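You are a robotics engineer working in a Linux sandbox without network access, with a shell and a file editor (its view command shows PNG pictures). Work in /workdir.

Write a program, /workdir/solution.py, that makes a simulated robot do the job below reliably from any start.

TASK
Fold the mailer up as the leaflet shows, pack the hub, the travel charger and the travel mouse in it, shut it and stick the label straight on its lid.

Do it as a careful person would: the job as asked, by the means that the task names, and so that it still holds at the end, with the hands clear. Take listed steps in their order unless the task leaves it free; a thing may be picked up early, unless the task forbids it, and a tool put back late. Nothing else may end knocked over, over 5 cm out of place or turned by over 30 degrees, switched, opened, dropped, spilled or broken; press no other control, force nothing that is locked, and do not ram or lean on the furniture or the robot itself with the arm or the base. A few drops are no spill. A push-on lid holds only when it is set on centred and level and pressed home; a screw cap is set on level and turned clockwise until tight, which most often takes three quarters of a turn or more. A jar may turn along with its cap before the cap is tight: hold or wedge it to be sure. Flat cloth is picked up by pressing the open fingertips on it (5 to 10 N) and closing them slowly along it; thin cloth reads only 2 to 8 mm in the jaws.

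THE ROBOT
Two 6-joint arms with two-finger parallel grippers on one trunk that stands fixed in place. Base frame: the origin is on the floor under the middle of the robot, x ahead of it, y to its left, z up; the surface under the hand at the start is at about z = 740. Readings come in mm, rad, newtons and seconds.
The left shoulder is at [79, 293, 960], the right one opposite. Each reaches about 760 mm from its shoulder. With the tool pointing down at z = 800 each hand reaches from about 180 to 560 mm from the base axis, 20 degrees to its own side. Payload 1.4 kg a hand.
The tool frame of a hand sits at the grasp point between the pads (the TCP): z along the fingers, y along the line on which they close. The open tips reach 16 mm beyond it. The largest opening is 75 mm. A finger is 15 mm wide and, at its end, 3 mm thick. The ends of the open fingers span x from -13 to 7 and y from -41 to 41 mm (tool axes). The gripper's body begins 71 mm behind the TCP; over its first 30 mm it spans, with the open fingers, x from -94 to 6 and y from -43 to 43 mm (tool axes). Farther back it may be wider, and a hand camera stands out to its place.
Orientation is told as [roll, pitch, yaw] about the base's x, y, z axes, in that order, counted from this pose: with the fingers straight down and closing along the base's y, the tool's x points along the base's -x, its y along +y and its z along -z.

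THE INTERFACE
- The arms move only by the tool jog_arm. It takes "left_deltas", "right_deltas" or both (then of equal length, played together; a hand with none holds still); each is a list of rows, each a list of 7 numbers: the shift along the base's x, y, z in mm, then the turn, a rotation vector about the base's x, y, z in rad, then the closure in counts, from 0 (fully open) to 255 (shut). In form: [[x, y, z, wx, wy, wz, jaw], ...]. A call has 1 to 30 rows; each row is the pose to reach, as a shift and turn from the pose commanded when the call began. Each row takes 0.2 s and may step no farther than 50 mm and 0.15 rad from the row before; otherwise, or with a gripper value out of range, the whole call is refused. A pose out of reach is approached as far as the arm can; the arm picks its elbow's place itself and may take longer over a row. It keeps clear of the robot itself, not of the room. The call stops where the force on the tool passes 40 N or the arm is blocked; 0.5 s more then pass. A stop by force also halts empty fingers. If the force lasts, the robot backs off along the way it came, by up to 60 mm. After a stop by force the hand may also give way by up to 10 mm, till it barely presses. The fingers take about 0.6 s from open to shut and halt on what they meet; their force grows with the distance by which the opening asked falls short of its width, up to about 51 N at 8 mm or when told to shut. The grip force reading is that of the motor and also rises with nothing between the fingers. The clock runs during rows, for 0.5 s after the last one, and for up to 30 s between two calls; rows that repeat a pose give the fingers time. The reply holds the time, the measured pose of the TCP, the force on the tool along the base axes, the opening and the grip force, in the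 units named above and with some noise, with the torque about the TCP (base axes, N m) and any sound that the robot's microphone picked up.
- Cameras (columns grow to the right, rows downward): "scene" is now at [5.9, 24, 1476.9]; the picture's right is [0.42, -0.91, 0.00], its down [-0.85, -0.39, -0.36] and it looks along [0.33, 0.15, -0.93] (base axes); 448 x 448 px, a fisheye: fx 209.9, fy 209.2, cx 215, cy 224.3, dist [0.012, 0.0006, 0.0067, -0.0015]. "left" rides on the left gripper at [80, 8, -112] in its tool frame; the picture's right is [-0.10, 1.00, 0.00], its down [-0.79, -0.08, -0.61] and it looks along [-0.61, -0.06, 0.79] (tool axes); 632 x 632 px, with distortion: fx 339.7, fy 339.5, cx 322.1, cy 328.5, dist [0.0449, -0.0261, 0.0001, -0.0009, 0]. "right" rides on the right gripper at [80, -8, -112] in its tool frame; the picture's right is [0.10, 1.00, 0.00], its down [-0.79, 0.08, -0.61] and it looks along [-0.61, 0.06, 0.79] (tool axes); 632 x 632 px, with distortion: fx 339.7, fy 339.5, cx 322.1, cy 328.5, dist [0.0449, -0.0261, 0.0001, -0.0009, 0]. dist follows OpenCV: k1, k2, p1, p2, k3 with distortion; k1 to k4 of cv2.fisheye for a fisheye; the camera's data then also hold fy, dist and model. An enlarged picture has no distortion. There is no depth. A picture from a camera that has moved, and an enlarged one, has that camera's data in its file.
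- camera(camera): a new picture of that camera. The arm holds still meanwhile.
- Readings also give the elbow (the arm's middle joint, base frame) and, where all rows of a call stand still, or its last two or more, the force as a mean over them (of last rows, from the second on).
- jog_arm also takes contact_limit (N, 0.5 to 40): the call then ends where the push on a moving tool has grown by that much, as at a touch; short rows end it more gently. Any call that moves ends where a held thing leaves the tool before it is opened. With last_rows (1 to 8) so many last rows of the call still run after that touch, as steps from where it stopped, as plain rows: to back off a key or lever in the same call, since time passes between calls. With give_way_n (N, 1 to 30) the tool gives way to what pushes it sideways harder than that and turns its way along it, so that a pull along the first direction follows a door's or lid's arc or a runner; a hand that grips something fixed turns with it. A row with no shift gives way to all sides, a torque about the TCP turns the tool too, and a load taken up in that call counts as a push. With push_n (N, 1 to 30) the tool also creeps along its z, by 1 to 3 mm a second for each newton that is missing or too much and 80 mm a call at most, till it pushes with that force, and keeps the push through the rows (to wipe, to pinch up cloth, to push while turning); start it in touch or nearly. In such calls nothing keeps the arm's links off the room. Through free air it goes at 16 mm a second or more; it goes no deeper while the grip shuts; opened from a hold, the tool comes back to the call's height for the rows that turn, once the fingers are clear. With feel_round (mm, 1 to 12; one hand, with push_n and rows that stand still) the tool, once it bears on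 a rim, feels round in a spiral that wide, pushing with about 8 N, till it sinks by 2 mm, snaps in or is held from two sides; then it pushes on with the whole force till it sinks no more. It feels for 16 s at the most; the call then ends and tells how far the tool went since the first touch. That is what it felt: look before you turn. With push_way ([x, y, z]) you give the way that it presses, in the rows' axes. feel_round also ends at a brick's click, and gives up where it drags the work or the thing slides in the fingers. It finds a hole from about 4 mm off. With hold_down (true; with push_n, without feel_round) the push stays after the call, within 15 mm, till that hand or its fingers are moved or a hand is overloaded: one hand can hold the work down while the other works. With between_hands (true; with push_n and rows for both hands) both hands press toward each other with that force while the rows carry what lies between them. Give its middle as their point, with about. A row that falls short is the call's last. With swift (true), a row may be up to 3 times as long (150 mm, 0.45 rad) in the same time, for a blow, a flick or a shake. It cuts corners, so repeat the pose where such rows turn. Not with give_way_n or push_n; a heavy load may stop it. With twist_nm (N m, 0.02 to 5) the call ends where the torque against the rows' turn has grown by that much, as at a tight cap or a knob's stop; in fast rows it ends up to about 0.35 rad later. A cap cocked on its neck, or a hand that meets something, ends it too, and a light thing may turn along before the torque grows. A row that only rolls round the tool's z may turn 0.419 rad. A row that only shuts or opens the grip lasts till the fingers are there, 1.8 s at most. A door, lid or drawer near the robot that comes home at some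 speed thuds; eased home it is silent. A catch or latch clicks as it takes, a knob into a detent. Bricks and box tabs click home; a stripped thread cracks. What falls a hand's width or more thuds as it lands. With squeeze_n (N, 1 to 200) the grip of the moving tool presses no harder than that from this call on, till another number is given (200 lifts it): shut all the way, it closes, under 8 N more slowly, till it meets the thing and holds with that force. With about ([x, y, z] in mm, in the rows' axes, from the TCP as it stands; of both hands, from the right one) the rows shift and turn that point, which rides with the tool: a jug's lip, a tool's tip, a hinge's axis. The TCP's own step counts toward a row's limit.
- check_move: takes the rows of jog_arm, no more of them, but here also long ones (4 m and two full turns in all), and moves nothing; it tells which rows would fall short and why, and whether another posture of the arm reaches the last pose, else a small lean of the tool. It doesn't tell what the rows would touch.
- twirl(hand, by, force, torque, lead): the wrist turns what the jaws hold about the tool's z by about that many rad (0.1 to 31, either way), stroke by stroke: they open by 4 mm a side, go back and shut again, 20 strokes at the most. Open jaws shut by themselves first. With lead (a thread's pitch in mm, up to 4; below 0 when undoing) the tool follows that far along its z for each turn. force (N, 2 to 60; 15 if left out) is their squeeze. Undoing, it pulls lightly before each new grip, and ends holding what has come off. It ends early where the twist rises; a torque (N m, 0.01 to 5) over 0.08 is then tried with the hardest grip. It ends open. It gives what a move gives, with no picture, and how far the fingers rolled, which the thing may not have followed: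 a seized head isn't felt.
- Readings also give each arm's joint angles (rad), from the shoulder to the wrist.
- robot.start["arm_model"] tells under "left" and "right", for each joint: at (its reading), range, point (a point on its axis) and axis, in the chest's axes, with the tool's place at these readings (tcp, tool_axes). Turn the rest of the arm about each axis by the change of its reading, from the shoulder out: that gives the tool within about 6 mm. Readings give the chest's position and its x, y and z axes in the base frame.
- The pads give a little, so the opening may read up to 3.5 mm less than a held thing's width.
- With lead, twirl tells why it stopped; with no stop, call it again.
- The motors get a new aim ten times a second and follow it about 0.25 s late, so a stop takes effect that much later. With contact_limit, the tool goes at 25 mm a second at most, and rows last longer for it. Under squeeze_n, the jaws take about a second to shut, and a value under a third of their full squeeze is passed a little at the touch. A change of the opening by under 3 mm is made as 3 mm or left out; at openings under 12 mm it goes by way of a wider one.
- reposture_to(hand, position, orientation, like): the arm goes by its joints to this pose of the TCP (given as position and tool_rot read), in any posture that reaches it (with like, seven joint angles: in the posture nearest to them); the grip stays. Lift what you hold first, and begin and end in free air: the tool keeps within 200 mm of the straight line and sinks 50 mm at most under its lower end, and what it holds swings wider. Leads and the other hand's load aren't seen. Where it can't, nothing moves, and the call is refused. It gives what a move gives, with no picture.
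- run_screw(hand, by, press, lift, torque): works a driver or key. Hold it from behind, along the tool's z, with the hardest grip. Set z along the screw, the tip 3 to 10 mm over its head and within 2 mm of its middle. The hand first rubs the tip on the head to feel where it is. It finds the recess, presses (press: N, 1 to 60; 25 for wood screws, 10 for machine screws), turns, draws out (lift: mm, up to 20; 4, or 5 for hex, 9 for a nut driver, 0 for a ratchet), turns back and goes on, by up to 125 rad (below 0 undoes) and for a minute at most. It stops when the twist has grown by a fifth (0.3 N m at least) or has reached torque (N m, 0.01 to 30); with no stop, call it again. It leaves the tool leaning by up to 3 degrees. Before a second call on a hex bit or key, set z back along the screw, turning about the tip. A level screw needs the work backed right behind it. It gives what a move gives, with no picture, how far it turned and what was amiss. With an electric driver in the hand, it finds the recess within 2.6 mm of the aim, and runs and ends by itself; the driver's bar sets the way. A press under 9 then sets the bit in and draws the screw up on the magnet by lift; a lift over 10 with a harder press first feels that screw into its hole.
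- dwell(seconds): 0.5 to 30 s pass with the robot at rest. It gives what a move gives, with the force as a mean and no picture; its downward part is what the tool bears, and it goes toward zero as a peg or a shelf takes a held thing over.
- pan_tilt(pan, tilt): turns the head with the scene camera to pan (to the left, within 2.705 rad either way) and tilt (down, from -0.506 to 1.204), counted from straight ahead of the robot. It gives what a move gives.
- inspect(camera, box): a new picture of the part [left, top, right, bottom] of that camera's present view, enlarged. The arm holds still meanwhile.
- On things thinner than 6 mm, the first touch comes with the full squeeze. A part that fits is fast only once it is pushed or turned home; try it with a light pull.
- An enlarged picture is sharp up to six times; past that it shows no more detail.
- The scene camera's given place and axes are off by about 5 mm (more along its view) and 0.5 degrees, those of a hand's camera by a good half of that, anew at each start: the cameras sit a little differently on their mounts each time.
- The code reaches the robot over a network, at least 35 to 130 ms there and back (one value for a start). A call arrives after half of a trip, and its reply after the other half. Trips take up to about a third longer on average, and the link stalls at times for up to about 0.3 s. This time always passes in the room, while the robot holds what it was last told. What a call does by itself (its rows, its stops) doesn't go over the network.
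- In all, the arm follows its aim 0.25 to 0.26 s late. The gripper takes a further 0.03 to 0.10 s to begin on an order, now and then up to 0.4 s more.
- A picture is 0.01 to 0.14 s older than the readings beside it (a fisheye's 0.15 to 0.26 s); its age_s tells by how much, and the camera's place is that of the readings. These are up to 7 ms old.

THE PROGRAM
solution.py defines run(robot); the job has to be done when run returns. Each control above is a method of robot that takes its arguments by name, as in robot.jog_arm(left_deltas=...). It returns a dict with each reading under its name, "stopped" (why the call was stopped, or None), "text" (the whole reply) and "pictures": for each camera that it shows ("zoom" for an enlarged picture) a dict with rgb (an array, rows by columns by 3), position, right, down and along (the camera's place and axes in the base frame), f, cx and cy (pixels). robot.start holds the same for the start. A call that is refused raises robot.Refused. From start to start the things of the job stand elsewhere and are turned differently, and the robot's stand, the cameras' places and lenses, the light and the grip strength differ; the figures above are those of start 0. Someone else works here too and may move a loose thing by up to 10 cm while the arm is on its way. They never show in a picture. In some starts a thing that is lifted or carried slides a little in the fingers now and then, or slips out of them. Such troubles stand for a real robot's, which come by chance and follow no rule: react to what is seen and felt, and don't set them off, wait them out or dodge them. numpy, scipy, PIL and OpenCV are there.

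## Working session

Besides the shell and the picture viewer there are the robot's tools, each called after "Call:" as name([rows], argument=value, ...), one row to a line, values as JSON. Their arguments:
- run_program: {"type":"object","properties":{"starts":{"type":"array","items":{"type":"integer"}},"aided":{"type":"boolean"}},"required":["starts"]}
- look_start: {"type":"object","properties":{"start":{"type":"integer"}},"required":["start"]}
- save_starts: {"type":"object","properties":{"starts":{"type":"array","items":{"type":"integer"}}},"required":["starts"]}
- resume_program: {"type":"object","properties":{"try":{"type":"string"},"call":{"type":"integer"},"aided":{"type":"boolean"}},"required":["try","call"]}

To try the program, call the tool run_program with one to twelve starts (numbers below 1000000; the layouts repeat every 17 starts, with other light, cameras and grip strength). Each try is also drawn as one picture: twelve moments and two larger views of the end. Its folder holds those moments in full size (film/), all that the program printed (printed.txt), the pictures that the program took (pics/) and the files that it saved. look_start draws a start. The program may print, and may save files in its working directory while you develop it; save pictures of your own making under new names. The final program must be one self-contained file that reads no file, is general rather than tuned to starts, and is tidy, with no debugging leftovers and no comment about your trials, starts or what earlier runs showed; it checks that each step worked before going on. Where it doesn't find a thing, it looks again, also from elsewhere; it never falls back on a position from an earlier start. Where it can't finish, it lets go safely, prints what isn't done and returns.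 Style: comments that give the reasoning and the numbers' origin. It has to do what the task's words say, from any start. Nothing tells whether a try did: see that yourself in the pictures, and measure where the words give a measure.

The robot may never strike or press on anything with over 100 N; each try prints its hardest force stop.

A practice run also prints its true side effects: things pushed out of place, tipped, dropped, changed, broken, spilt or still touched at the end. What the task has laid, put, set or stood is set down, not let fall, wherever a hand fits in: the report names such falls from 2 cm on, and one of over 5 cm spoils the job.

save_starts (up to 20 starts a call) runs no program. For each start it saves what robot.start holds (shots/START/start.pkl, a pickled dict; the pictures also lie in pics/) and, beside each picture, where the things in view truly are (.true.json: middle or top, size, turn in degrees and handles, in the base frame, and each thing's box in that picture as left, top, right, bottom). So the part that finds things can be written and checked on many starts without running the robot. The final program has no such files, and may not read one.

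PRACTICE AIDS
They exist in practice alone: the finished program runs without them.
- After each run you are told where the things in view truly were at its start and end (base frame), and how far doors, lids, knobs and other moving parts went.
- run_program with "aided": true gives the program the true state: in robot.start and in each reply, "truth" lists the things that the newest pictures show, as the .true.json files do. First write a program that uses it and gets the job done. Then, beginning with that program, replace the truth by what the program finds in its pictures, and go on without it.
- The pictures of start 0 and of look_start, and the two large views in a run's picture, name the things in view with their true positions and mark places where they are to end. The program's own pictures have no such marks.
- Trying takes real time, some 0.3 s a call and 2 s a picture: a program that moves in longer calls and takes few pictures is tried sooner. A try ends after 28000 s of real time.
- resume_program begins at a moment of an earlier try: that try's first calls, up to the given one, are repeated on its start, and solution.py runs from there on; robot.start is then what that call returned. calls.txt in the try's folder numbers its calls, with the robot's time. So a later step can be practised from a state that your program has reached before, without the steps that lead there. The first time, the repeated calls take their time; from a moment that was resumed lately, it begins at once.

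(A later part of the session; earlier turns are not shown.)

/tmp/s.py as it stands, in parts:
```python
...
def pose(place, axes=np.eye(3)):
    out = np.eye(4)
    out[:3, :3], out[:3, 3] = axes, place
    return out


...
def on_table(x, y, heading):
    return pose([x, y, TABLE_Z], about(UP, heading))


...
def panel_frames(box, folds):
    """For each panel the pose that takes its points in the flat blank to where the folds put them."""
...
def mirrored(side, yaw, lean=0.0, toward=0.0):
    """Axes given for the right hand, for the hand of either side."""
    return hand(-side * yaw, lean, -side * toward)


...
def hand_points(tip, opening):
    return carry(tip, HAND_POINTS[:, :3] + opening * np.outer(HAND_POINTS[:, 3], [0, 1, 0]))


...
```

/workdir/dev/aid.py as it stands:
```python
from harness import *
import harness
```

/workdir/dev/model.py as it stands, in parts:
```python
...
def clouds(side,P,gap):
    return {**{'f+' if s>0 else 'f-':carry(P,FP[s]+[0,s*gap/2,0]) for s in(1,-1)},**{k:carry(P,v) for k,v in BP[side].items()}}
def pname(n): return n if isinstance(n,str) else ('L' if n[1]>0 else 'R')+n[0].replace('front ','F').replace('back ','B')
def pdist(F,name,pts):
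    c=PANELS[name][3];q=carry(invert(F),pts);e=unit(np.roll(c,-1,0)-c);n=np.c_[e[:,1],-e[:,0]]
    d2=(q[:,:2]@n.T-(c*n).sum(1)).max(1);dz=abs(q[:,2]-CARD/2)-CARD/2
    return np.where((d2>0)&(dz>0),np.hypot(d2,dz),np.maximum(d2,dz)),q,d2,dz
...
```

```bash
cd /workdir; cat src/e_bench.py src/e_pack.py
```

```text
# ---------------------------------------------------------------- looking round

# (yaw, lean, toward) of the right hand for its pictures of the blank; the left one mirrors them.
# They span the postures in which the hands then work.
GAUGE_VIEWS = [(20, 10, 40), (-45, 20, 40), (-20, 35, 90), (45, 40, 80), (95, 30, 100), (135, 15, 60),
               (80, 30, 10), (10, 35, 0)]


def mirrored(side, yaw, lean=0.0, toward=0.0):
    """Axes given for the right hand, for the hand of either side."""
    return hand(-side * yaw, lean, -side * toward)


class Bench(Rig):
    """Gauging the arms, and keeping track of what lies where."""

    def __init__(self, robot):
        super().__init__(robot)
        self.place = None               # x, y and heading of the mailer
        self.folds = {}                 # the angle of each of its panels
        self.things = {}                # x, y and heading of the goods and of the label
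        self.ground = None              # the table's colour to the head camera
        self.edge = None                # x of its front edge
        self.spots = None               # the places on it where goods can lie, and where the label can
        self.heights = None             # map of what stands on it and has to stay

    @property
    def box(self):
        return on_table(*self.place)

    def park(self, *arms):
        self.rise(*arms)
        self.play({arm: arm.swing(PARKED, FULL_OPENING) for arm in arms})

    def rise(self, *arms, height=100.0):
        """Lift hands over the things on the table; those that are far out come nearer as they rise."""
        plans = {}
        for arm in arms:
            lack, way = TABLE_Z + height - arm.aim[2, 3], (arm.points[0] - arm.aim[:3, 3]) * [1, 1, 0]
            for nearer in (0, 0.4, 1) if lack > 5 else ():
                target = pose(lack * (UP + nearer * unit(way))) @ arm.aim
                if arm.solve(target, arm.goal)[1] < 1:
                    plans[arm] = arm.along([target], 180)
                    break
        if plans:
            self.play(plans)

    def overview(self):
        return self.look(grid(MAP_X[[15, -1]], MAP_Y[[15, -5]], TABLE_Z).reshape(-1, 3))

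    def look_at_blank(self):
        return self.look(carry(self.box, np.c_[OUTLINE * 1.1, np.zeros(len(OUTLINE))]))

    def gauge_head(self):
        """Find the blank, and correct the head camera's height and tilt so that it lies flat on the table."""
        self.place, seen = spot_blank(self.overview())
        if seen < 0.6:
            return False
        picture = self.look_at_blank()

        def head(x):
            return pose(picture.told[:3, 3] + x[3] * UP, turn([x[4], x[5], 0]) @ picture.told[:3, :3])
        fit = fit_outline(picture, lambda x: invert(on_table(*(self.place + x[:3]))) @ head(x),
                          [20, 20, 5, 8, 0.01, 0.01], (14, 8, 4, 3, 3))
        if fit is not None:
            self.place, self.head.frame = self.place + fit[0][:3], head(fit[0])
        return fit is not None

    def find_blank(self):
        """Measure where the flat blank lies now, and return how far that is from where it was."""
        before = self.place
        for anew in (False, True, True):
            if anew:
                self.park(*self.arms.values())
                place, seen = spot_blank(self.overview())
                self.place = place if seen > 0.4 else before
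            picture = self.look_at_blank()
            fit = fit_outline(picture, lambda x: invert(on_table(*(self.place + x))) @ picture.frame,
                              [30, 30, 10], (20, 12, 6, 3, 3))
            if fit is not None:
                self.place = self.place + fit[0]
                return np.linalg.norm(shift(before, self.place) * [1, 1, 3])
        raise Stuck("the blank can't be found")

    def show_blank(self, arm):
        """Show the blank to a hand's camera from several sides."""
        middle = carry(self.box, [50, 0, 0])
        for view in GAUGE_VIEWS:
            axes = mirrored(arm.side, *view)
            # The fingers leave the picture free around 20 degrees off the tool's axis.
            sight = axes @ [-sin(20), 0, cos(20)]
            place = middle - 320 * sight - axes @ arm.camera_seat()[:3, 3]
            place = np.clip(place, [230, -300, TABLE_Z + 130], [520, 300, TABLE_Z + 220])
            home = np.r_[arm.points[0, :2] + [250, -arm.side * 150], place[2]]
            for share in (0, 0.25, 0.5, 0.75):
                joints = arm.posture(pose(place + share * (home - place), axes))
                if joints is not None and arm.leeway(joints) > 0.01:
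                    plan = arm.swing(joints, FULL_OPENING)
                    self.play({arm: plan + plan[-1:] * 3})
                    sight_blank(arm, self.look_from(arm), self.box)
                    break

    def gauge(self):
        """Find the blank, and with it the errors of the head camera and of both arms."""
        for arm in self.arms.values():
            self.anchor(arm)
        self.park(*self.arms.values())
        for tilt in (1.1, 1.0, 1.2):
            self.aim_head(tilt=tilt)
            if self.gauge_head():
                break
        else:
            raise Stuck("the blank can't be found")
        for arm in self.arms.values():
            for _ in range(3):
                arm.sightings, arm.errors = [], USUAL.copy()
                self.show_blank(arm)
                self.park(arm)
                # If the blank was moved meanwhile, the pictures don't belong together.
                if self.find_blank() < 2 and len(arm.sightings) >= 6:
                    break
            else:
                raise Stuck(f"the {arm.name} arm can't be gauged")

    def measure_edge(self):
        """The robot's own plate hides a near edge from the head, so the hand that will work there looks."""
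        arm = self.arms[RIGHT]
        for y in (-150, -250, -50):
            self.edge = find_edge(self.look_down(arm, [330, y, 130], 80))
            if self.edge is not None:
                return self.park(arm)
        raise Stuck("the table's edge can't be found")

    def tiles(self):
        """Enlarged pictures from the head that together show the table within the arms' reach."""
        return [self.look(grid([x - 150, x + 150], [y - 170, y + 170], TABLE_Z).reshape(-1, 3))
                for x in (330, 600) for y in (390, 130, -130, -420)]

    def views(self, tiles=None):
        """Ever new sets of (picture, the table's colour in it, lenience), each with the likeness that will do."""
        # Parked arms hide the table's ends, so they then swing farther out or in.
        for swung, enough in ((0.0, SURE), (-0.6, SURE), (0.4, LIKELY)):
            if swung or not tiles:
                self.rise(*self.arms.values())
                self.play({arm: arm.swing(PARKED + [swung, 0, 0, 0, 0, 0]) for arm in self.arms.values()})
                tiles = self.tiles()
            yield [(tile, self.ground, 1.0) for tile in tiles], enough
        # What the lid or the feeder hides from the head, a hand sees from above.
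        pictures = []
        for arm in self.arms.values():
            pictures += [self.look_down(arm, [x, arm.side * y, 200]) for x, y in [(300, 420), (400, 330), (300, 240)]]
            self.park(arm)
        yield [(picture, table_colour(picture, picture.frame[:2, 3] + rectangle(50, 200, -150, 150)), HAND_LENIENCE)
               for picture in pictures], SURE

    def look_down(self, arm, place, yaw=0.0):
        """A picture from a hand that stands still at a place over the table."""
        plan = arm.swing(arm.posture(pose(TABLE_Z * UP + place, hand(yaw, 10))), FULL_OPENING)
        self.play({arm: plan + plan[-1:] * 3})
        return self.look_from(arm)

    def seek(self, name, tiles=None):
        """Find a thing anywhere on the table but where the others lie."""
        best, spots = (0.0, None), self.spots[name == "label"]
        for other, place in self.things.items():
            if other != name:
                spots = spots[np.linalg.norm(spots - place[:2], axis=1) > (70 if other == "label" else 30)]
        for views, enough in self.views(tiles):
            finds = [find_thing(picture, ground, LOOKS[name], spots, lenience) for picture, ground, lenience in views]
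            best = max(best, *finds, key=lambda found: found[0])
            if best[0] > enough:
                self.things[name] = best[1]
                trace(self, "seek", name, best)
                return
        raise Stuck(f"the {name} can't be found")

    def chart(self):
        """Find the label and the goods, and map what else stands on the table."""
        pictures, free = self.tiles(), patch(placed(self.place, OUTLINE))
        self.ground, bare = map_table(pictures, free)
        free |= bare
        points = grid(MAP_X, MAP_Y, TABLE_Z)[..., :2]
        reach = np.min([np.linalg.norm(points - arm.points[0, :2], axis=-1) for arm in self.arms.values()], 0)
        # Goods have mostly table round them, unlike the drawings on the leaflet and the print on the label.
        ring = disc(76) - np.pad(disc(60), 4)
        around = cv2.filter2D(np.float32(free), -1, ring / ring.sum())
        self.spots = points[(around > 0.45) & (reach < 620)], points[reach < 680]
        for name in ("label",) + GOODS[::-1]:
            self.seek(name, pictures)
        eye = self.head.frame[:3, 3]
        for name in GOODS:
            foot = footprint(name, self.things[name], 8)
            hidden = eye[:2] + (foot - eye[:2]) * (1 + GOODS_HEIGHT / (eye[2] - TABLE_Z))
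            free |= patch(foot) | patch(hidden)
        free[MAP_X < max(self.edge + 12, 200)] = 1      # up to 200 the robot's plate hides the table
        fixed = cv2.morphologyEx(1 - free, cv2.MORPH_OPEN, disc(12))
        _, parts, stats, _ = cv2.connectedComponentsWithStats(fixed)
        small = stats[parts, cv2.CC_STAT_AREA] * CELL ** 2 < 100 ** 2
        feeder = patch(placed(self.things["label"], FEEDER))
        self.heights = np.maximum(fixed * np.where(small, LOW, TALL), TALL * feeder)

    def heights_but(self, name=None):
        """The map of heights with the goods in it but one, a little widened."""
        heights = self.heights
        for other in set(GOODS) & set(self.things) - {name}:
            heights = np.maximum(heights, (GOODS_HEIGHT + 5) * patch(footprint(other, self.things[other])))
        return cv2.dilate(heights, disc(4))

    def locate(self):
        """Look for the mailer in the shape that it has by now; returns how far it has moved."""
        if not self.folds:
            return self.find_blank()
        if self.folds["back"] < 75:
            return self.survey(*(name for name in ("floor", "back") if name in self.folds))
        unlatched = [("outer", side) for side in SIDES if 0 < self.folds.get(("inner", side), 0) < 90]
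        return self.survey("lid", *unlatched)

    def survey(self, *loose):
        """Measure the mailer's place, and the angles of the panels named; returns how far it has moved."""
        before, folds = self.place, self.folds
        for margin in (40, 160, 40, 40):
            frames = panel_frames(self.box, folds)
            corners = np.vstack([carry(frames[name], np.pad(PANELS[name][3], ((0, 0), (0, 1)))) for name in PANELS])
            picture = self.look(np.r_[corners + [margin, margin, 0], corners - [margin, margin, 0]])
            brown = brownness(picture, self.ground, self.edge, self.arms.values())
            last, (self.place, self.folds, covered) = self.place, fit_mailer(picture, brown, self.place, folds, loose)
            trace(self, "survey", picture, loose, covered)
            # The label covers a third of what is seen of the shut box.
            if margin < 100 and covered > 0.55 and np.linalg.norm(shift(last, self.place) * [1, 1, 3]) < 25:
                return np.linalg.norm(shift(before, self.place) * [1, 1, 2])
        raise Stuck("the mailer isn't to be seen as it should be")


# ---------------------------------------------------------------- the goods

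# For each thing: the hand that packs it, that hand's lean along it and roll about it, its heading in the
# box, and the places where it passes the rim, lands and is pushed to. Lean and roll keep the hand off the
# upright lid. The tuck flap needs 8 mm inside the front wall, and there are only 12 behind hub and charger
# and 15 behind the mouse; so these are pushed up against the back wall, with a few mm to spare for errors.
Berth = namedtuple("Berth", "side lean roll heading entry landing place")
BERTHS = {
    "hub": Berth(LEFT, 22, 18, -90, (12, -26), (32, -42), (33, -42)),
    "travel charger": Berth(RIGHT, 20, 0, 0, (-14, -40), (-27, -43), (-6, -43)),
    "travel mouse": Berth(LEFT, 32, 0, 0, (0, 42), (0, 46), (10, 46))}
GRIP_HEIGHT = 3.0                   # of the fingers' lowest corner over what a thing lies on


def grasp(name, place, lean, skew=0.0, roll=0.0):
    """The pose of a hand that holds a thing across its width, leant along it and rolled about it."""
    height = GRIP_HEIGHT + 6 * sin(lean) + (LOOKS[name][1] + 16) / 2 * abs(sin(roll))
    return on_table(*place) @ pose([0, 0, height], about(UP, skew) @ about([1, 0, 0], roll) @ hand(0, lean))


def above(target):
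    """From here the hand's camera sees a thing between the open fingers."""
    return pose(25 * UP) @ target @ pose([0, 0, -45])


class Packer(Mover):
    """Taking the goods up and setting them down."""

    def choose_grasp(self, name, place, packing):
        """(cost, arm, the thing's place with the heading that the hand takes, lean, skew, roll)."""
        heights, best = self.heights_but(name), (np.inf,)
        if packing:
            ways = [(0, BERTHS[name].side, BERTHS[name].lean, 0, 0)]
        else:
            # Far things can only be taken askew or rolled; they then turn as the jaws shut.
            skews = (0, 20, -20, 35, -35) if name == "hub" else (0, 15, -15)
            rolls = (0,) if name == "travel mouse" else (0, 10, -10)        # a raised finger slips off its dome
            ways = sorted((abs(lean - 20) / 5 + abs(skew) / 2 + abs(roll) + 60 * (side != BERTHS[name].side),
                           side, lean, skew, roll)
                          for side in SIDES for lean in (0, 20, 40) for skew in skews for roll in rolls)
        for cost, side, *way in ways:
            for flip in (0, 180) if cost < best[0] else ():
                arm, turned = self.arms[side], place + [0, 0, flip]
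                target = grasp(name, turned, *way)
                total = cost + 25 * (hindrance(arm, target, LOOKS[name][1] + 4, heights)
                                     + hindrance(arm, above(target), FULL_OPENING, heights))
                if total < best[0]:
                    best = (total, arm, turned, *way)
        return best

    def sight(self, arm, name):
        """Look at a thing with the hand's camera and correct its place. Returns False if it has been moved away."""
        picture, place = self.look_from(arm), self.things[name]
        ground = table_colour(picture, footprint(name, place, 22 + LOOKS[name][2] * 0.8))
        spots = place[:2] + np.mgrid[-24:25:4, -24:25:4].reshape(2, -1).T
        score, found = find_thing(picture, ground, LOOKS[name], spots, HAND_LENIENCE)
        trace(self, "sight", picture, name, score, None if found is None else found - place)
        if score < LIKELY or np.linalg.norm(found[:2] - place[:2]) > 22:
            return False
        # A small difference may come from the slanted view, so the head's view still counts for a third. A large
        # one is the error of an arm at full stretch, which its own camera shares, so that is followed.
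        off = np.r_[found[:2] - place[:2], wrap(found[2] - place[2], 180)]
        self.things[name] = place + off - np.clip(0.35 * off, -2, 2)
        return True

    def holds(self, arm, name):
        return -8 < arm.gap - LOOKS[name][1] < 8

    def pick(self, name, packing):
        """Take a thing up. Returns the hand and its lean, or None if that didn't work."""
        cost, *choice = self.choose_grasp(name, self.things[name], packing)
        self.expect(cost < np.inf, f"the {name} is out of reach")
        arm, place, lean, skew, roll = choice
        view = above(grasp(name, place, lean, skew, roll))
        joints = arm.posture(view)
        self.rise(arm)
        self.play({arm: arm.swing(arm.solve(pose(35 * UP) @ view, joints)[0], FULL_OPENING)})
        plan = arm.swing(joints)
        self.play({arm: plan + plan[-1:] * 2})
        self.settle(arm)
        if not self.sight(arm, name):
            return None
        place = np.r_[self.things[name][:2], place[2] + wrap(self.things[name][2] - place[2], 180)]
        target, opening = grasp(name, place, lean, skew, roll), min(FULL_OPENING, LOOKS[name][1] + 18 + abs(skew) / 2)
        # Of the 9 mm that each finger has to spare, 4 are given up to keep off a near neighbour.
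        room = distances(self.heights_but(name))[cells(carry(target, np.outer(SIDES, [0, opening / 2, 0])))].clip(4, 16)
        target = target @ pose([0, (room[0] - room[1]) / 3, 0])
        self.move(arm, [pose(30 * UP) @ target], 70, opening=opening)
        if self.lower(arm, target):
            self.move(arm, [target] * 6, opening=0, squeeze_n=25)
            trace(self, "gripped", arm)
            if self.holds(arm, name):
                self.move(arm, [pose(12 * UP) @ target, pose(25 * UP) @ target @ pose([0, 0, -25])], 70)
            if self.holds(arm, name):
                return arm, lean
        self.release(arm, opening, pose(35 * UP) @ target, above(target))
        return None

    def lower(self, arm, target):
        """Go down the last bit to a pose. Returns False where the thing, slid in the fingers, lands early."""
        for height in (7, 0):
            self.move(arm, [pose(height * UP) @ target], 40)
            if arm.tip[2, 3] - arm.aim[2, 3] > 6:
                self.move(arm, [arm.tip], 40)
                return False
        return True

    def release(self, arm, opening, *away):
        self.move(arm, [arm.aim] * 3, opening=min(opening, FULL_OPENING), squeeze_n=200)
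        self.move(arm, away, 100)

    def set_aside(self, name, needed):
        """Put a thing down outside the cells needed, turned so that it can be taken for packing."""
        for _ in range(4):
            place = self.things[name]
            if not np.any(needed & patch(footprint(name, place))) and self.choose_grasp(name, place, True)[0] < 30:
                return
            held = self.pick(name, False)
            if held:
                arm, lean = held
                self.things[name] = self.free_spot(name, arm, lean, needed)
                target = grasp(name, self.things[name], lean)
                self.bring(arm, target)
                self.move(arm, [pose(14 * UP) @ target], 70)
                self.lower(arm, target)
                self.release(arm, LOOKS[name][1] + 16, pose(30 * UP) @ target)
            self.seek(name)
            if held and np.linalg.norm(self.things[name][:2] - target[:2, 3]) < 15 and arm.side == BERTHS[name].side:
                return

    def bring(self, arm, target):
        """Carry a thing to above a pose, no higher than what stands on the way asks for."""
        low = [arm.tip_at(step[0])[:3, 3] for step in arm.swing(arm.posture(pose(45 * UP) @ target))]
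        height = max(45, 5 + cv2.dilate(self.heights, disc(50))[cells(low[2:-2] or low)].max())
        self.rise(arm, height=height + GRIP_HEIGHT)
        self.play({arm: arm.swing(arm.solve(pose(height * UP) @ target, arm.posture(pose(45 * UP) @ target))[0])})

    def free_spot(self, name, arm, lean, needed):
        packer, heights = self.arms[BERTHS[name].side], self.heights_but(name)
        spots = self.spots[0][::5]
        out = spots - packer.points[0, :2]
        places = np.concatenate([np.c_[spots, bearing(out.T) + turned] for turned in (0, 40, -40)])
        corners = placed(places, edge_points(footprint(name, (0, 0, 0)), 20)[0])
        room = np.min([distances(needed)[cells(corners)] - 12, distances(heights)[cells(corners)] - 30,
                       corners[..., 0] - self.edge - 25], axis=(0, 2))
        cost = np.linalg.norm(places[:, :2] - self.things[name][:2], axis=1) + 20 * np.maximum(0, -room)
        reach = np.linalg.norm(places[:, :2] - arm.points[0, :2], axis=1)
        for place in places[np.argsort(cost + 1000 * (reach > 530))]:
            target = grasp(name, place, lean)
            if self.choose_grasp(name, place, True)[0] == 0 and not any(
                    hindrance(arm, at, FULL_OPENING, heights) for at in (target, pose(45 * UP) @ target)):
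                return place
        raise Stuck(f"there is no room to put the {name} aside")

    def filled(self):
        """The area of what isn't card in the box, as far as the head sees over the front wall."""
        self.park(*self.arms.values())
        self.survey("lid")
        points = carry(self.box, grid(np.arange(-34, 51, 2), np.arange(-88, 89, 2), 19)).reshape(-1, 3)
        picture = self.look(points)
        return 4 * np.sum(picture.sample(brownness(picture, self.ground), points) <= 0)

    def pack(self, name):
        """Bring a thing in over the side wall and set it on the tray's floor; if it gets lost, find it again."""
        berth, arm, before = BERTHS[name], self.arms[BERTHS[name].side], self.filled()

        def at(x, y, z):
            tilted = pose([x, y, CARD + z + LOOKS[name][1] / 2 * sin(berth.roll)],
                          about(UP, berth.heading) @ about([1, 0, 0], berth.roll))
            return self.box @ tilted @ invert(on_table(0, 0, 0)) @ grasp(name, (0, 0, 0), berth.lean)
        for _ in range(5):
            self.set_aside(name, patch(placed(self.place, rectangle(-110, 110, -170, 170))))
            if self.pick(name, True):
                self.bring(arm, at(0, arm.side * 230, -CARD))
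                self.survey("lid")
                over, entry = at(-20, berth.entry[1], 70), at(*berth.entry, 62)
                self.move(arm, [at(0, arm.side * 200, 70), at(-20, arm.side * 150, 70), over, entry], 120)
                self.settle(arm)
                trace(self, "over", arm)
                if self.holds(arm, name):
                    self.move(arm, [at(*berth.entry, 40), at(*berth.landing, 26), at(*berth.landing, 14)], 40)
                    if self.lower(arm, at(*berth.landing, 0)):
                        self.move(arm, [at(*berth.place, 0)], 30)
                    trace(self, "down", arm)
                    self.release(arm, arm.gap + 9, at(*berth.place, 26), entry, pose(20 * UP) @ over)
                self.stand_by(arm)
            # The least that shows of a thing is the charger's 2000 square mm.
            if self.filled() > before + 900:
                del self.things[name]
                return
            self.seek(name)
        raise Stuck(f"the {name} doesn't get into the box")
```

```bash
cd /workdir; cat dev/harness.py | head -120; cat dev/why.py; cat dev/stub.py; cat dev/ed.py
```

```text
"""dev only: loads src/*.py, adds checkpoints + logging"""
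import glob,os,pickle,time,sys
for f in sorted(glob.glob('/workdir/src/*.py')): exec(compile(open(f).read(),f,'exec'))
np.set_printoptions(precision=1,suppress=True,linewidth=200)
SH={'front wall':'F','back wall':'B','lid':'lid','tuck flap':'tuck','left front ear':'LFe','right front ear':'RFe','left back ear':'LBe','right back ear':'RBe','left outer wall':'Lo','left wall top':'Lt','left inner wall':'Li','right outer wall':'Ro','right wall top':'Rt','right inner wall':'Ri','left lid wing':'Lw','right lid wing':'Rw'}
def log(*a):
    with open('log.txt','a') as f: print(*a,file=f)
class Counted:
    def __init__(s,r,n): s._r=r;s.n=n;s.Refused=r.Refused;s.start=r.start;s.truth=r.start.get('truth');s.t=r.start.get('t');s.calls=[]
    def __getattr__(s,k):
        def f(**kw):
            r=getattr(s._r,k)(**kw);s.n+=1;s.truth=r.get('truth',s.truth);s.t=r.get('t',s.t)
            for l in r['text'].split('\n'):
                if k=='check_move': continue
                if 'of reach' in l or 'so far' not in l and ('sound' in l or 'heard' in l or 'stop' in l or 'short' in l): log('   #',s.n,l)
            return r
        return f
def truth(job):
    o=[]
    for t in job.robot.truth or []:
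        n=t['name']
        if n=='mailer': o.insert(0,'box %d,%d,%d'%tuple(t['centre'])+f" h{wrap(t['yaw']+90):.0f}"+(f" TILT {t['tilt']}" if t['tilt'] else ''))
        elif 'now' in t and n[7:] in SH and abs(t['now'])>.9: o.append(f"{SH[n[7:]]}={t['now']:.0f}")
    if not any(x.startswith('B=') for x in o):
        for t in job.robot.truth or []:
            if t['name'].endswith('back ear') and job.place is not None:
                a=np.array(t['axis'])*(1 if 'left' in t['name'] else -1)@job.box[:3,:3];o.append(f'B~{np.degrees(np.arctan2(a[2],a[0])):.0f}');break
    if not any(x.startswith('F=') for x in o):
        for t in job.robot.truth or []:
            if t['name'].endswith('front ear') and job.place is not None:
                a=np.array(t['axis'])*(1 if 'left' in t['name'] else -1)@job.box[:3,:3];o.append(f'F~{np.degrees(np.arctan2(-a[2],a[0])):.0f}');break
    return ' '.join(o[:1]+sorted(o[1:]))
def state(job,tag,*arms):
    o=f'[{job.robot.n}] {tag}: '+truth(job)
    for a in arms:
        B=invert(job.box)
        o+=f' | {a.name[0]} off {(B@a.tip)[:3,3]-(B@a.aim)[:3,3]} F {a.force.round().astype(int)} g{a.gap}'
    log(o)
def snap(job,tag,w=230,c=(20,0,20),hands=()):
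    p=job.look(carry(job.box,np.array(c)+[[0,w,0],[0,-w,0]]));keep(job,p,tag);tr=list(job.robot.truth or [])
    for s in hands:
        keep(job,job.look_from(job.arms[s]),tag+'_'+job.arms[s].name[0]);tr+=[t for t in job.robot.truth or [] if t['name'] not in [x['name'] for x in tr]]
    job.robot.truth=tr
    state(job,tag);return p
def keep(job,p,tag):
    os.makedirs('snaps',exist_ok=True);n=f'snaps/{job.robot.n:04d}_{tag}'
    cv2.imwrite(n+'.png',p.rgb[...,::-1])
    pickle.dump(dict(data={k:v for k,v in p.data.items() if k!='rgb'},frame=p.frame,truth=job.robot.truth,place=job.place,folds=dict(getattr(job,'folds',{})),arms={s:dict(joints=a.joints,slack=a.slack,errors=a.errors,gap=a.gap,goal=a.goal) for s,a in job.arms.items()}),open(n+'.pkl','wb'))
def ck(job,tag):
    job.rest();r=job.robot;job.robot=None
    os.makedirs('/workdir/ck',exist_ok=True)
    key='%s_%s_%s'%(job.reply['t'],job.reply['left_position'],job.reply['right_position'])
    pickle.dump((job,r.n),open(f'/workdir/ck/{os.path.basename(os.getcwd())}_{r.n}_t{job.reply["t"]}.pkl','wb'));job.robot=r
    log('CHECKPOINT',tag,os.path.basename(os.getcwd()),r.n)
JOB=[]
def begin(robot,cls):
    r=begin_(robot,cls);JOB[:]=[r[0]];return r
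def begin_(robot,cls):
    if robot.start.get('t',1)==0: return cls(Counted(robot,0)),True
    st=os.path.basename(os.getcwd()).split('_')[1]
    c=sorted(glob.glob(f'/workdir/ck/*_{st}_*.pkl'),key=lambda f:(abs(float(f.split('_t')[-1][:-4])-robot.start['t']),-os.path.getmtime(f)))
    job,n=pickle.load(open(c[0],'rb'));job.__class__=cls;job.robot=Counted(robot,n);log('RESUMED',c[0],robot.start['t']);job.note(robot.start)
    if type(getattr(job,'stations',None)) is tuple: job.stations=Stations(*job.stations)
    return job,False

def tipzoom(job,a,tag,pt=(0,0,0),w=50):
    p=Picture(job.robot.start['pictures'][a.name]) if a.name in job.robot.start.get('pictures',{}) else Picture(pickle.load(open('/workdir/shots/0/start.pkl','rb'))['pictures'][a.name])
    u,v=p.pixels(pt,a.camera_seat())
    keep(job,Picture(job.robot.inspect(camera=a.name,box=[int(u-w),int(v-w),int(u+w),int(v+w)])['pictures']['zoom'],a.tip@a.camera_seat()),tag)

def ang(job,name):
    for t in job.robot.truth or []:
        if t['name']=='mailer '+name: return t['now']
    return float('nan')
def tplace(job):
    for t in job.robot.truth or []:
        if t['name']=='mailer': return np.array([*t['centre'][:2],wrap(t['yaw']+90)])+getattr(job,'off',np.array([4,-5.4,-.4]))

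def safe(f):
    def run(robot):
        try: f(robot)
        except Exception as e:
            import traceback
            log('EXC',repr(e),[(os.path.basename(x.filename)[:3],x.lineno) for x in traceback.extract_tb(e.__traceback__)][1:])
            if JOB: snap(JOB[0],'exc',hands=SIDES);state(JOB[0],'exc',*JOB[0].arms.values());log([(invert(JOB[0].box)@a.tip)[:3,3] for a in JOB[0].arms.values()])
    return run

def zoomat(job,a,tag,pt,w=50):
    """zoom of a hand camera at a point of the mailer's frame"""
    p=Picture(pickle.load(open('/workdir/shots/1/start.pkl','rb'))['pictures'][a.name],a.tip@a.camera_seat())
    u,v=np.clip(p.pixels(carry(job.box,pt)),w,632-w)
    keep(job,Picture(job.robot.inspect(camera=a.name,box=[int(u-w),int(v-w),int(u+w),int(v+w)])['pictures']['zoom'],p.frame),tag)
def fine(job,side='left'):
    a=[ang(job,side+n) for n in(' outer wall',' wall top',' inner wall')];c=np.cumsum(a)
    log('   fine',a,'tab y %.1f z %.1f'%(FLOOR_Y+[57,7,58]@cos(c),1.4+[57,7,58]@sin(c)))
def thing(job,name):
    for t in job.robot.truth or []:
        if t['name']==name: return np.array([*t['centre'][:2],t['yaw']])+getattr(job,'off',np.array([4,-5.4,-.4]))
def tlog(job,*names):
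    log('   ',*[f"{t['name']} {t['centre']} yaw {t['yaw']} tilt {t['tilt']} z{t['foot_top_z']};" for t in job.robot.truth or [] if t['name'] in names])

SNAP=set();TRIES=[2]
def fmt(a):
    if isinstance(a,(float,np.floating)): return f'{a:.2f}'
    if isinstance(a,(tuple,list)): return '('+','.join(map(fmt,a))+')'
    return str(a)
def pn(n): return n if isinstance(n,str) else ('L' if n[1]>0 else 'R')+n[0]
def mine(job,t):
    """a true place in the program's frame"""
    M=getattr(job,'M',np.eye(4));p=carry(M,t['centre'])
    return np.r_[p[:2],t['yaw']+bearing(M[:3,0])+(t['name']!='hub')*90]
def align(job):
    m=[t for t in job.robot.truth or [] if t['name']=='mailer']
    if m: job.M=job.box@invert(on_table(*m[0]['centre'][:2],m[0]['yaw']+90))
def err(job,name,place):
    for t in job.robot.truth or []:
        if t['name']==name and place is not None:
            e=place-mine(job,t);e[2]=wrap(e[2],180);return f'err{e}'
    return 'err?'
def trace(job,tag,*args):
from oracle import *
def why(j,step,place,shape=OUTLINE):
    """room and leeway of a step, by phase"""
    twin=copy.copy(j);twin.place=np.array(place,float);twin.arms={s:copy.copy(a) for s,a in j.arms.items()};R=[]
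    for a in twin.arms.values(): a.give=0.
    def play(plans,**_):
        import traceback
        st=[f for f in traceback.extract_stack() if 'src/' in f.filename and f.filename.split('/')[-1][0] in 'fgh' and f.name not in('lead','stroke')]
        tag=f'{st[-1].name}:{st[-1].lineno}' if st else '-'
        for a,plan in plans.items():
            for q,p,o in plan:
                a.joints=a.goal=q;a.push=p;a.opening=o;R.append((tag,a,q,o))
        return 'click click'
    twin.play=play;twin.settle=twin.rest=twin.survey=twin.expect=twin.sight=lambda *_:True;twin.slip=lambda *_:None
    out=[]
    try: twin.stand_by(*twin.arms.values());del R[:];step(twin)
    except Stuck as e: out.append(str(e)+' after '+R[-1][0])
    rooms={h:distances(j.heights>=h) for h in (LOW,TALL)};W={}
    for tag,a,q,o in R:
        P=hand_points(a.tip_at(q),o)
        for h in rooms:
            L=P[P[:,2]-TABLE_Z<h]
            if len(L):
                r=rooms[h][cells(L)];k=(tag,a.name[0],'room')
                if r.min()<min(14,W.get(k,(99,))[0]): W[k]=(round(float(r.min())),(L[r.argmin()]-TABLE_Z*UP).round())
        l=a.leeway(q);k=(tag,a.name[0],'lee')
        if l<min(.05,W.get(k,(99,))[0]): W[k]=(round(l,3),int(np.minimum(q-a.low,a.high-q).argmin()))
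    e=rooms[LOW][cells(placed(place,edge_points(shape,25)[0]))].min()
    return f'{place} card {e:.0f} '+'; '.join(out+[f'{k[0]} {k[1]} {k[2]} {v[0]}@{v[1]}' for k,v in W.items()])
if __name__=='__main__':
    j=load(107,'105',0)
    for side,places in ((1,[(335,-10,-5),(335,-10,0),(335,20,0),(325,20,-5),(345,40,-5),(335,40,0)]),(-1,[(335,80,-5),(345,50,0),(335,30,5),(335,20,10),(345,40,5),(335,50,10)])):
        for p in places: print(side,re.sub(r'\.(?= |\])','',re.sub(' +',' ',why(j,lambda job:job.raise_walls(side),p))))
import sys;sys.path.insert(0,'/workdir/dev')
from aid import *
TRIES[0]=3
@safe
def run(robot): go(robot,snap={'tipped'})
def sub(p,a,b,n=1):
    p='/workdir/src/'+p+'.py' if '/' not in p else p
    s=open(p).read();assert a in s,(p,a);open(p,'w').write(s.replace(a,b) if n==0 else s.replace(a,b,n))
def redef(p,name,new):
    """replace a whole def (method or function)"""
    import re
    p='/workdir/src/'+p+'.py';s=open(p).read();m=re.search(r'^( *)def '+name+r'\(.*\n(?:(?:\1 +.*)?\n)*',s,re.M);assert m,name
    body=m[0].rstrip('\n');open(p,'w').write(s[:m.start()]+new.strip('\n')+(m[0][len(body):] if new.strip() else '')+s[m.end():])
```

```bash
cd /workdir; cat dev/dry.py; cat dev/oracle.py | head -50; grep -n "^def \|^class " dev/model.py; cat src/b_card.py
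```

```text
"""kinematic dry run of the job code with clearance checks"""
import harness
from model import *
def links(side,q):
    p=ARMS[side].chain(q)[1]
    return np.array([*np.linspace(p[2],p[3],7),(p[3]+p[4])/2,p[4]]),np.array([36]*6+[42,40,42.])
def arm_gap(qs,gaps):
    C={s:np.vstack([v[::3] for v in clouds(s,ARMS[s].tip_at(qs[s]),gaps[s]).values()]) for s in SIDES};S={s:links(s,qs[s]) for s in SIDES}
    T={s:cKDTree(C[s]) for s in SIDES}
    d=[T[1].query(C[-1])[0].min()]+[(T[-s].query(S[s][0])[0]-S[s][1]).min() for s in SIDES]
    d.append((np.linalg.norm(S[1][0][:,None]-S[-1][0],axis=-1)-S[1][1][:,None]-S[-1][1]).min())
    return min(d)
def where():
    f=sys._getframe()
    while f and (f.f_code.co_name in('where','play','move','lead','stroke','hop','hold','travel','rise') or '/src/' not in f.f_code.co_filename): f=f.f_back
    return f'{f.f_code.co_name}:{f.f_lineno}' if f else ''
def make(cls):
    class Dry(cls):
        edge=250.
        def __init__(s,place,folds={}):
            class R: start=START;n=0;truth=[]
            cls.__init__(s,R());s.place=np.array(place,float);s.folds=dict(folds);s.steps=[];s.where=[]
            for a in s.arms.values(): a.joints=a.goal=a.posture(pose([330,a.side*200,900],hand()))
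        def play(s,plans,**o):
            for i in range(max(map(len,plans.values()))):
                for a,p in plans.items(): a.goal,a.push,a.opening=p[min(i,len(p)-1)];a.joints=a.goal;a.gap=a.opening
                s.where.append(where());s.steps.append(({k:a.goal for k,a in s.arms.items()},{k:a.opening for k,a in s.arms.items()},s.box,dict(s.folds)))
            return 'click click'
        def settle(s,*a):pass
        def rest(s,*a):pass
        def survey(s,*a,**k):pass
        def expect(s,*a): pass
        def allows(s,*a): return True
        def sight(s,*a): return 0
        def holds(s,*a): return True
        def report(s,tag,skip=(),lim=3):
            m={}
            def put(k,v,i):
                if v<m.get(k,(1e9,))[0]: m[k]=(v,i)
            last={}
            for i,(qs,gaps,box,folds) in enumerate(s.steps):
                put('ARMS',arm_gap(qs,gaps)-40,i);fr=panel_frames(box,folds)
                for k in SIDES:
                    if last.get(k) is qs[k]: continue
                    last[k]=qs[k];t='L' if k>0 else 'R'
                    mm=np.minimum(qs[k]-ARMS[k].low,ARMS[k].high-qs[k]);put(f'{t}j{mm.argmin()+1}',np.degrees(mm.min())-8,i)
                    w=ARMS[k].chain(qs[k])[1];put(t+'reach',515-np.linalg.norm(w[3]-w[1])-20,i)
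                    p=np.vstack(list(clouds(k,ARMS[k].tip_at(qs[k]),gaps[k]).values()))
                    put(t+'PLATE',np.maximum(p[:,0]-158,np.maximum(p[:,2]-855,790-p[:,2])).min()-25,i)
                    put(t+'/table',p[:,2].min()-TABLE_Z,i)
                    for n,F in fr.items():
                        if n not in skip and carry(F,np.r_[PANELS[n][3].mean(0),0])[2]>TABLE_Z+3:
                            d,_,d2,_=pdist(F,n,p);put(f'{t}/{pname(n)}',d.min() if d.min()>-1.2 else d2[d<0].min(),i)
            add={'ARMS':40,'PLATE':25,'reach':20}
            print(tag,f'({len(s.steps)} steps):',' '.join(f"{k}={v+add.get(k.lstrip('LR'),8 if k[1]=='j' else 0):.0f}@{i}" for k,(v,i) in m.items() if v<lim));s.old=s.steps;s.steps=[]
        def pic(s,i,folds=None,**kw):
            qs,gaps,box,f=s.old[i];return draw(box,{**f,**(folds or {})},{k:(ARMS[k].tip_at(qs[k]),gaps[k]) for k in SIDES},text=str(i),**kw)
    return Dry
harness.state=lambda *a:None
harness.snap=lambda *a,**k:None
harness.fine=lambda *a:None
harness.trace=lambda *a:None
import sys;sys.path.insert(0,'/workdir/dev')
from harness import *
import harness
harness.trace=lambda *a:None
def load(s,run='090',k=2):
    f=sorted(glob.glob(f'/workdir/ck/{run}_start{s}_*'),key=lambda f:float(f.split('_t')[-1][:-4]));f=f[min(k,len(f)-1)];j=pickle.load(open(f,'rb'))[0];j.__class__=Job;return j
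def margins(me,j,step,place,shifts=(0,8,16,24,32)):
    c,p,m=j.rehearse(step,place)
    if m is None: return 'noreach'
    S=[{s:(j.arms[s].asked(*mo[s][:2]),mo[s][2]) for s in SIDES} for mo in m]
    idx=[i for i,st in enumerate(S) if apart(st[1][0],st[-1][0])[0]<260];res={}
    for sh in shifts[::-1]:
        bad=[]
        for k in range(0,len(idx),25):
            ii=[0]+idx[k:k+25]
            rows={a.name+'_deltas':[a.row(pose([0,-s*sh/2*(n>0),0])@S[i][s][0],S[i][s][1]) for n,i in enumerate(ii)] for s,a in me.arms.items()}
            t=me.robot.check_move(**rows)['text']
            for x in re.findall(r"row ([\d, ]+)\(.*other arm",t): bad+=[ii[int(r)-1] for r in x.split(',')]
        idx=sorted(set(bad)-{0})
        for i in idx: res[i]=sh
    o=[];last=None
    for i in sorted(res):
        if last is not None and i-last<=2: o[-1].append((res[i],i))
        else: o.append([(res[i],i)])
        last=i
    return f'c{c:.0f} n{len(m)} '+' '.join(f'{g[0][1]}-{g[-1][1]}:{min(g)[0]}@{min(g)[1]}' for g in o)
6:def boxv(x0,x1,y0,y1,z0,z1): return np.array([[x,y,z] for x in(x0,x1) for y in(y0,y1) for z in(z0,z1)],float)
7:def cyl(c,r,z0,z1): return np.array([[c[0]+r*cos(a),c[1]+r*sin(a),z] for a in range(0,360,30) for z in(z0,z1)])
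9:def finger(s):
11:def body(side):
14:def surf(v,d):
22:def pieces(side,P,gap):
24:def clouds(side,P,gap):
26:def pname(n): return n if isinstance(n,str) else ('L' if n[1]>0 else 'R')+n[0].replace('front ','F').replace('back ','B')
27:def pdist(F,name,pts):
32:def clear(box,folds,hands,edge=None,lim=6):
56:def prism(F,n):
58:def draw(box,folds,hands,az=0,el=30,size=380,span=420,c=(0,0,50),edge=None,text=''):
76:def sheet(ims,cols,f='/workdir/dev/a.png'):
78:def loadsnap(f):
81:def overlay(d,folds={},box=None):

# ---------------------------------------------------------------- the mailer
# Its frame lies on the table under the middle of its floor: x toward the lid, y to the left, z up.
# The measures are those of the blank, taken from pictures of it straightened to the table's plane.

CARD = 2.8                          # thickness; the creases turn about its middle
FLOOR_X, FLOOR_Y = 56.5, 103.2      # from the middle to the creases of the walls
WALL = 57.0                         # from a wall's crease to its top
LID = 110.0                         # from its crease to that of the tuck flap
EAR_Y, WING_Y = 100.0, 92.0         # creases of the ears and of the lid's wings
TUCK_Y = 87.3                       # end of the tuck flap
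RIM = 7.0                           # the strip between the outer and the inner leaf of a double side wall
SIDE_END = 222.2                    # end of the inner leaf
LID_Z = 57.5                        # height of the shut box

# The left half of the blank's outline, from the tuck flap round to the thumb notch.
OUTLINE = np.array([
    (273.9, 0), (273.9, 67), (271, 77), (263.5, 84.4), (253.5, 87.3), (224, 87.3), (223, 92), (217, 92),
    (200, 140), (163, 140), (145.8, 130.3), (130.1, 118.4), (119.8, 105.3), (115.5, 92), (113.5, 92),
    (113, 100), (111.6, 101), (109.8, 127), (95.8, 152.3), (63, 152.3), (58.2, 149), (58.1, 160),
    (54.2, 160), (51.1, 222.2), (-51.1, 222.2), (-54.2, 160), (-58.1, 160), (-58.2, 149), (-63, 152.3),
    (-95.8, 152.3), (-109.8, 127), (-111.6, 101), (-113.4, 100), (-113.4, 11), (-105.5, 8), (-102, 0)])
OUTLINE = np.r_[OUTLINE, OUTLINE[-2:0:-1] * [1, -1]]


def rectangle(x0, x1, y0, y1):
    return [(x0, y0), (x1, y0), (x1, y1), (x0, y1)]


def list_panels():
    """{panel: (the panel it hangs on, a point of its crease, the way it lies from there, its corners)}."""
    top, lid, rim = FLOOR_X + WALL, FLOOR_X + WALL + LID, FLOOR_Y + WALL
    tuck = [(273.9, 67), (271, 77), (263.5, 84.4), (253.5, 87.3), (lid, 87.3)]
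    panels = {
        "floor": (None, (FLOOR_X, 0), (-1, 0), rectangle(-FLOOR_X, FLOOR_X, -FLOOR_Y, FLOOR_Y)),
        "front": ("floor", (-FLOOR_X, 0), (-1, 0), rectangle(-top, -FLOOR_X, -EAR_Y, EAR_Y)),
        "back": ("floor", (FLOOR_X, 0), (1, 0), rectangle(FLOOR_X, top, -EAR_Y, EAR_Y)),
        "lid": ("back", (top, 0), (1, 0), rectangle(top, lid, -WING_Y, WING_Y)),
        "tuck": ("lid", (lid, 0), (1, 0), [(x, -y) for x, y in tuck[::-1]] + tuck)}
    ear = np.array([(58.2, EAR_Y), (111.6, EAR_Y), (109.8, 127), (95.8, 152.3), (63, 152.3), (58.2, 149)])
    wing = [(115.5, WING_Y), (217, WING_Y), (200, 140), (163, 140), (145.8, 130.3), (130.1, 118.4), (119.8, 105.3)]
    inner = [(-54, rim + RIM), (54, rim + RIM), (51.1, SIDE_END), (-51.1, SIDE_END)]
    for side in SIDES:
        for name, parent, y, corners in [
                ("front ear", "front", EAR_Y, ear[::-1] * [-1, 1]),
                ("back ear", "back", EAR_Y, ear),
                ("wing", "lid", WING_Y, wing),
                ("outer", "floor", FLOOR_Y, rectangle(-58.1, 58.1, FLOOR_Y, rim)),
                ("rim", ("outer", side), rim, rectangle(-54.2, 54.2, rim, rim + RIM)),
                ("inner", ("rim", side), rim + RIM, inner)]:
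            panels[name, side] = (parent, (0, side * y), (0, side), np.array(corners)[::side] * [1, side])
    return {name: (parent, np.r_[point, CARD / 2], np.r_[way, 0], np.array(corners, float))
            for name, (parent, point, way, corners) in panels.items()}


PANELS = list_panels()


def panel_frames(box, folds):
    """For each panel the pose that takes its points in the flat blank to where the folds put them."""
    frames = {None: box}
    for name, (parent, point, way, _) in PANELS.items():
        bend = about([way[1], -way[0], 0], folds.get(name, 0.0))
        frames[name] = frames[parent] @ pose(point - bend @ point, bend)
    del frames[None]
    return frames


def edge_points(corners, spacing, shortest=10.0):
    """Points along the edges of an anticlockwise polygon, and the outward normal at each."""
    points, normals = [], []
    for a, b in zip(corners, np.roll(corners, -1, 0)):
        length, way = np.linalg.norm(b - a), unit(b - a)
        if length >= shortest:
            for t in np.linspace(2.5, length - 2.5, max(2, int(length / spacing))):
                points.append([*(a + way * t), 0])
                normals.append([way[1], -way[0], 0])
    return np.array(points), np.array(normals)
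```

```bash
cd /workdir; cp -r src old/src_ctx16
cd dev; cat > t70.py <<'E'
from model import *
box=on_table(355,0,0)
for y,yaw,lean,tw in [(195,60,38,90),(203,60,33,90),(200,60,33,90),(195,60,33,90),(200,60,30,90),(200,60,26,90),(200,45,33,90),(200,30,33,90),(200,30,38,90)]:
    side=1
    P=box@pose([10,side*y,CARD],mirrored(side,yaw,lean,tw))
    C=clouds(side,P,0)
    res={}
    for back in range(20,141,10):
        fr=panel_frames(box,{'front':85,'back':back,'lid':min(18,back/5)})
        for n,F in fr.items():
            if n in ('floor',) or n[0] in('outer','rim','inner'): continue
            for k,p in C.items():
                d=pdist(F,n,p)[0].min()
                if d<res.get(pname(n),(99,))[0]: res[pname(n)]=(round(d),k,back)
    print(y,yaw,lean,tw,{k:round(v[:,2].min()-TABLE_Z) for k,v in C.items()},{k:v for k,v in res.items() if v[0]<45}, 'HP',round(np.sort(hand_points(P,0)[:,2]-TABLE_Z)[0]), (hand_points(P,0)[:,2]-TABLE_Z)[HAND_POINTS[:,0]>60].min().round())
E
python t70.py
```

```text
195 60 38 90 {'f+': -1, 'f-': 0, 'rail': 56, 'motor': 87, 'plug': 122, 'cam': 40, 'stalk': 64, 'j6': 135} {'LBear': (34, 'f-', 130), 'Lwing': (23, 'f-', 90)} HP -1 40.0
203 60 33 90 {'f+': -1, 'f-': 0, 'rail': 61, 'motor': 91, 'plug': 123, 'cam': 53, 'stalk': 76, 'j6': 143} {'LBear': (37, 'f-', 130), 'Lwing': (22, 'f-', 90)} HP -1 53.0
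200 60 33 90 {'f+': -1, 'f-': 0, 'rail': 61, 'motor': 91, 'plug': 123, 'cam': 53, 'stalk': 76, 'j6': 143} {'LBear': (35, 'f-', 130), 'Lwing': (19, 'f-', 90)} HP -1 53.0
195 60 33 90 {'f+': -1, 'f-': 0, 'rail': 61, 'motor': 91, 'plug': 123, 'cam': 53, 'stalk': 76, 'j6': 143} {'LBear': (31, 'f-', 130), 'Lwing': (14, 'f-', 90)} HP -1 53.0
200 60 30 90 {'f+': -1, 'f-': 0, 'rail': 64, 'motor': 93, 'plug': 124, 'cam': 61, 'stalk': 83, 'j6': 148} {'LBear': (33, 'f-', 130), 'Lwing': (13, 'f-', 90)} HP -1 61.0
200 60 26 90 {'f+': 0, 'f-': 1, 'rail': 68, 'motor': 96, 'plug': 124, 'cam': 71, 'stalk': 92, 'j6': 153} {'LBear': (30, 'f-', 130), 'Lwing': (7, 'f-', 90)} HP 0 71.0
200 45 33 90 {'f+': -1, 'f-': 0, 'rail': 56, 'motor': 88, 'plug': 116, 'cam': 60, 'stalk': 81, 'j6': 140} {'LBear': (35, 'f-', 120), 'Lwing': (27, 'f-', 80)} HP -1 60.0
200 30 33 90 {'f+': 0, 'f-': 1, 'rail': 52, 'motor': 82, 'plug': 107, 'cam': 70, 'stalk': 89, 'j6': 135} {'LBear': (38, 'f-', 100), 'Lwing': (39, 'rail', 80)} HP 0 70.0
200 30 38 90 {'f+': -1, 'f-': 1, 'rail': 45, 'motor': 77, 'plug': 103, 'cam': 58, 'stalk': 79, 'j6': 125} {'LBear': (43, 'f-', 100)} HP -1 58.0
```

```bash
cd /workdir/dev; cat t25.py; cat maps.py; ls ../ck | cut -d_ -f1,2 | sort | uniq | grep -E "^(098|102|105|090)" | tr '\n' ' '
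```

```text
from maps import *
import harness
harness.trace=lambda j,t,*a: None if 'play' in j.__dict__ else print('  ',re.sub(r'\.00|\.(?=[ \]])','',' '.join(' '.join(map(fmt,a)).split())),end='')
for s in sys.argv[1:]:
    f=sorted(glob.glob(f'/workdir/ck/*_start{s}_*'),key=lambda f:(float(f.split('_t')[-1][:-4])//200,-int(f[12:15]),float(f.split('_t')[-1][:-4])))[0]
    j=pickle.load(open(f,'rb'))[0];j.__class__=Job;j.robot=type('R',(),{'check_move':lambda s,**k:{'text':''}})();t=time.time();print(s,int(s)%17,end='');need=j.plan();print(' %.0fs'%(time.time()-t),flush=True)
from model import *
def job(s,run='*',n='*'):
    f=sorted(glob.glob(f'/workdir/ck/{run}_start{s}_{n}_*.pkl'),key=os.path.getmtime)[-1];return pickle.load(open(f,'rb'))[0]
def px(p): return np.int32(np.c_[cells(p)[::-1]])
def mapim(j,extra=(),needed=None):
    im=np.dstack([230-j.heights*2]*3).astype('u1').copy();im[MAP_X<j.edge]=(150,120,120)
    if needed is not None: im[...,0][needed>0]//=2
    cv2.fillPoly(im,[px(placed(j.place,OUTLINE))],(90,150,200))
    for n,p in j.things.items(): cv2.fillPoly(im,[px(footprint(n,p))],(200,80,0) if n!='label' else (255,255,255))
    for p in extra: cv2.polylines(im,[px(p)],True,(0,0,200))
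    return im[::-1,::-1].copy()
if __name__=='__main__':
    sheet([cv2.resize(mapim(job(s,sys.argv[1])),None,fx=1.3,fy=1.3) for s in sys.argv[2:]],3)
090_start55 090_start56 090_start59 090_start60 090_start61 090_start63 090_start64 090_start65 090_start66 090_start67 098_start68 098_start69 098_start70 098_start71 098_start72 098_start73 098_start74 098_start75 098_start76 098_start80 102_start102 102_start103 102_start104 102_start105 102_start106 102_start108 102_start109 102_start110 102_start111 102_start114 102_start115 102_start116 105_start106 105_start107 105_start108 105_start110 105_start111 105_start112 105_start113 105_start114 105_start115 105_start117 105_start118 105_start119 
```

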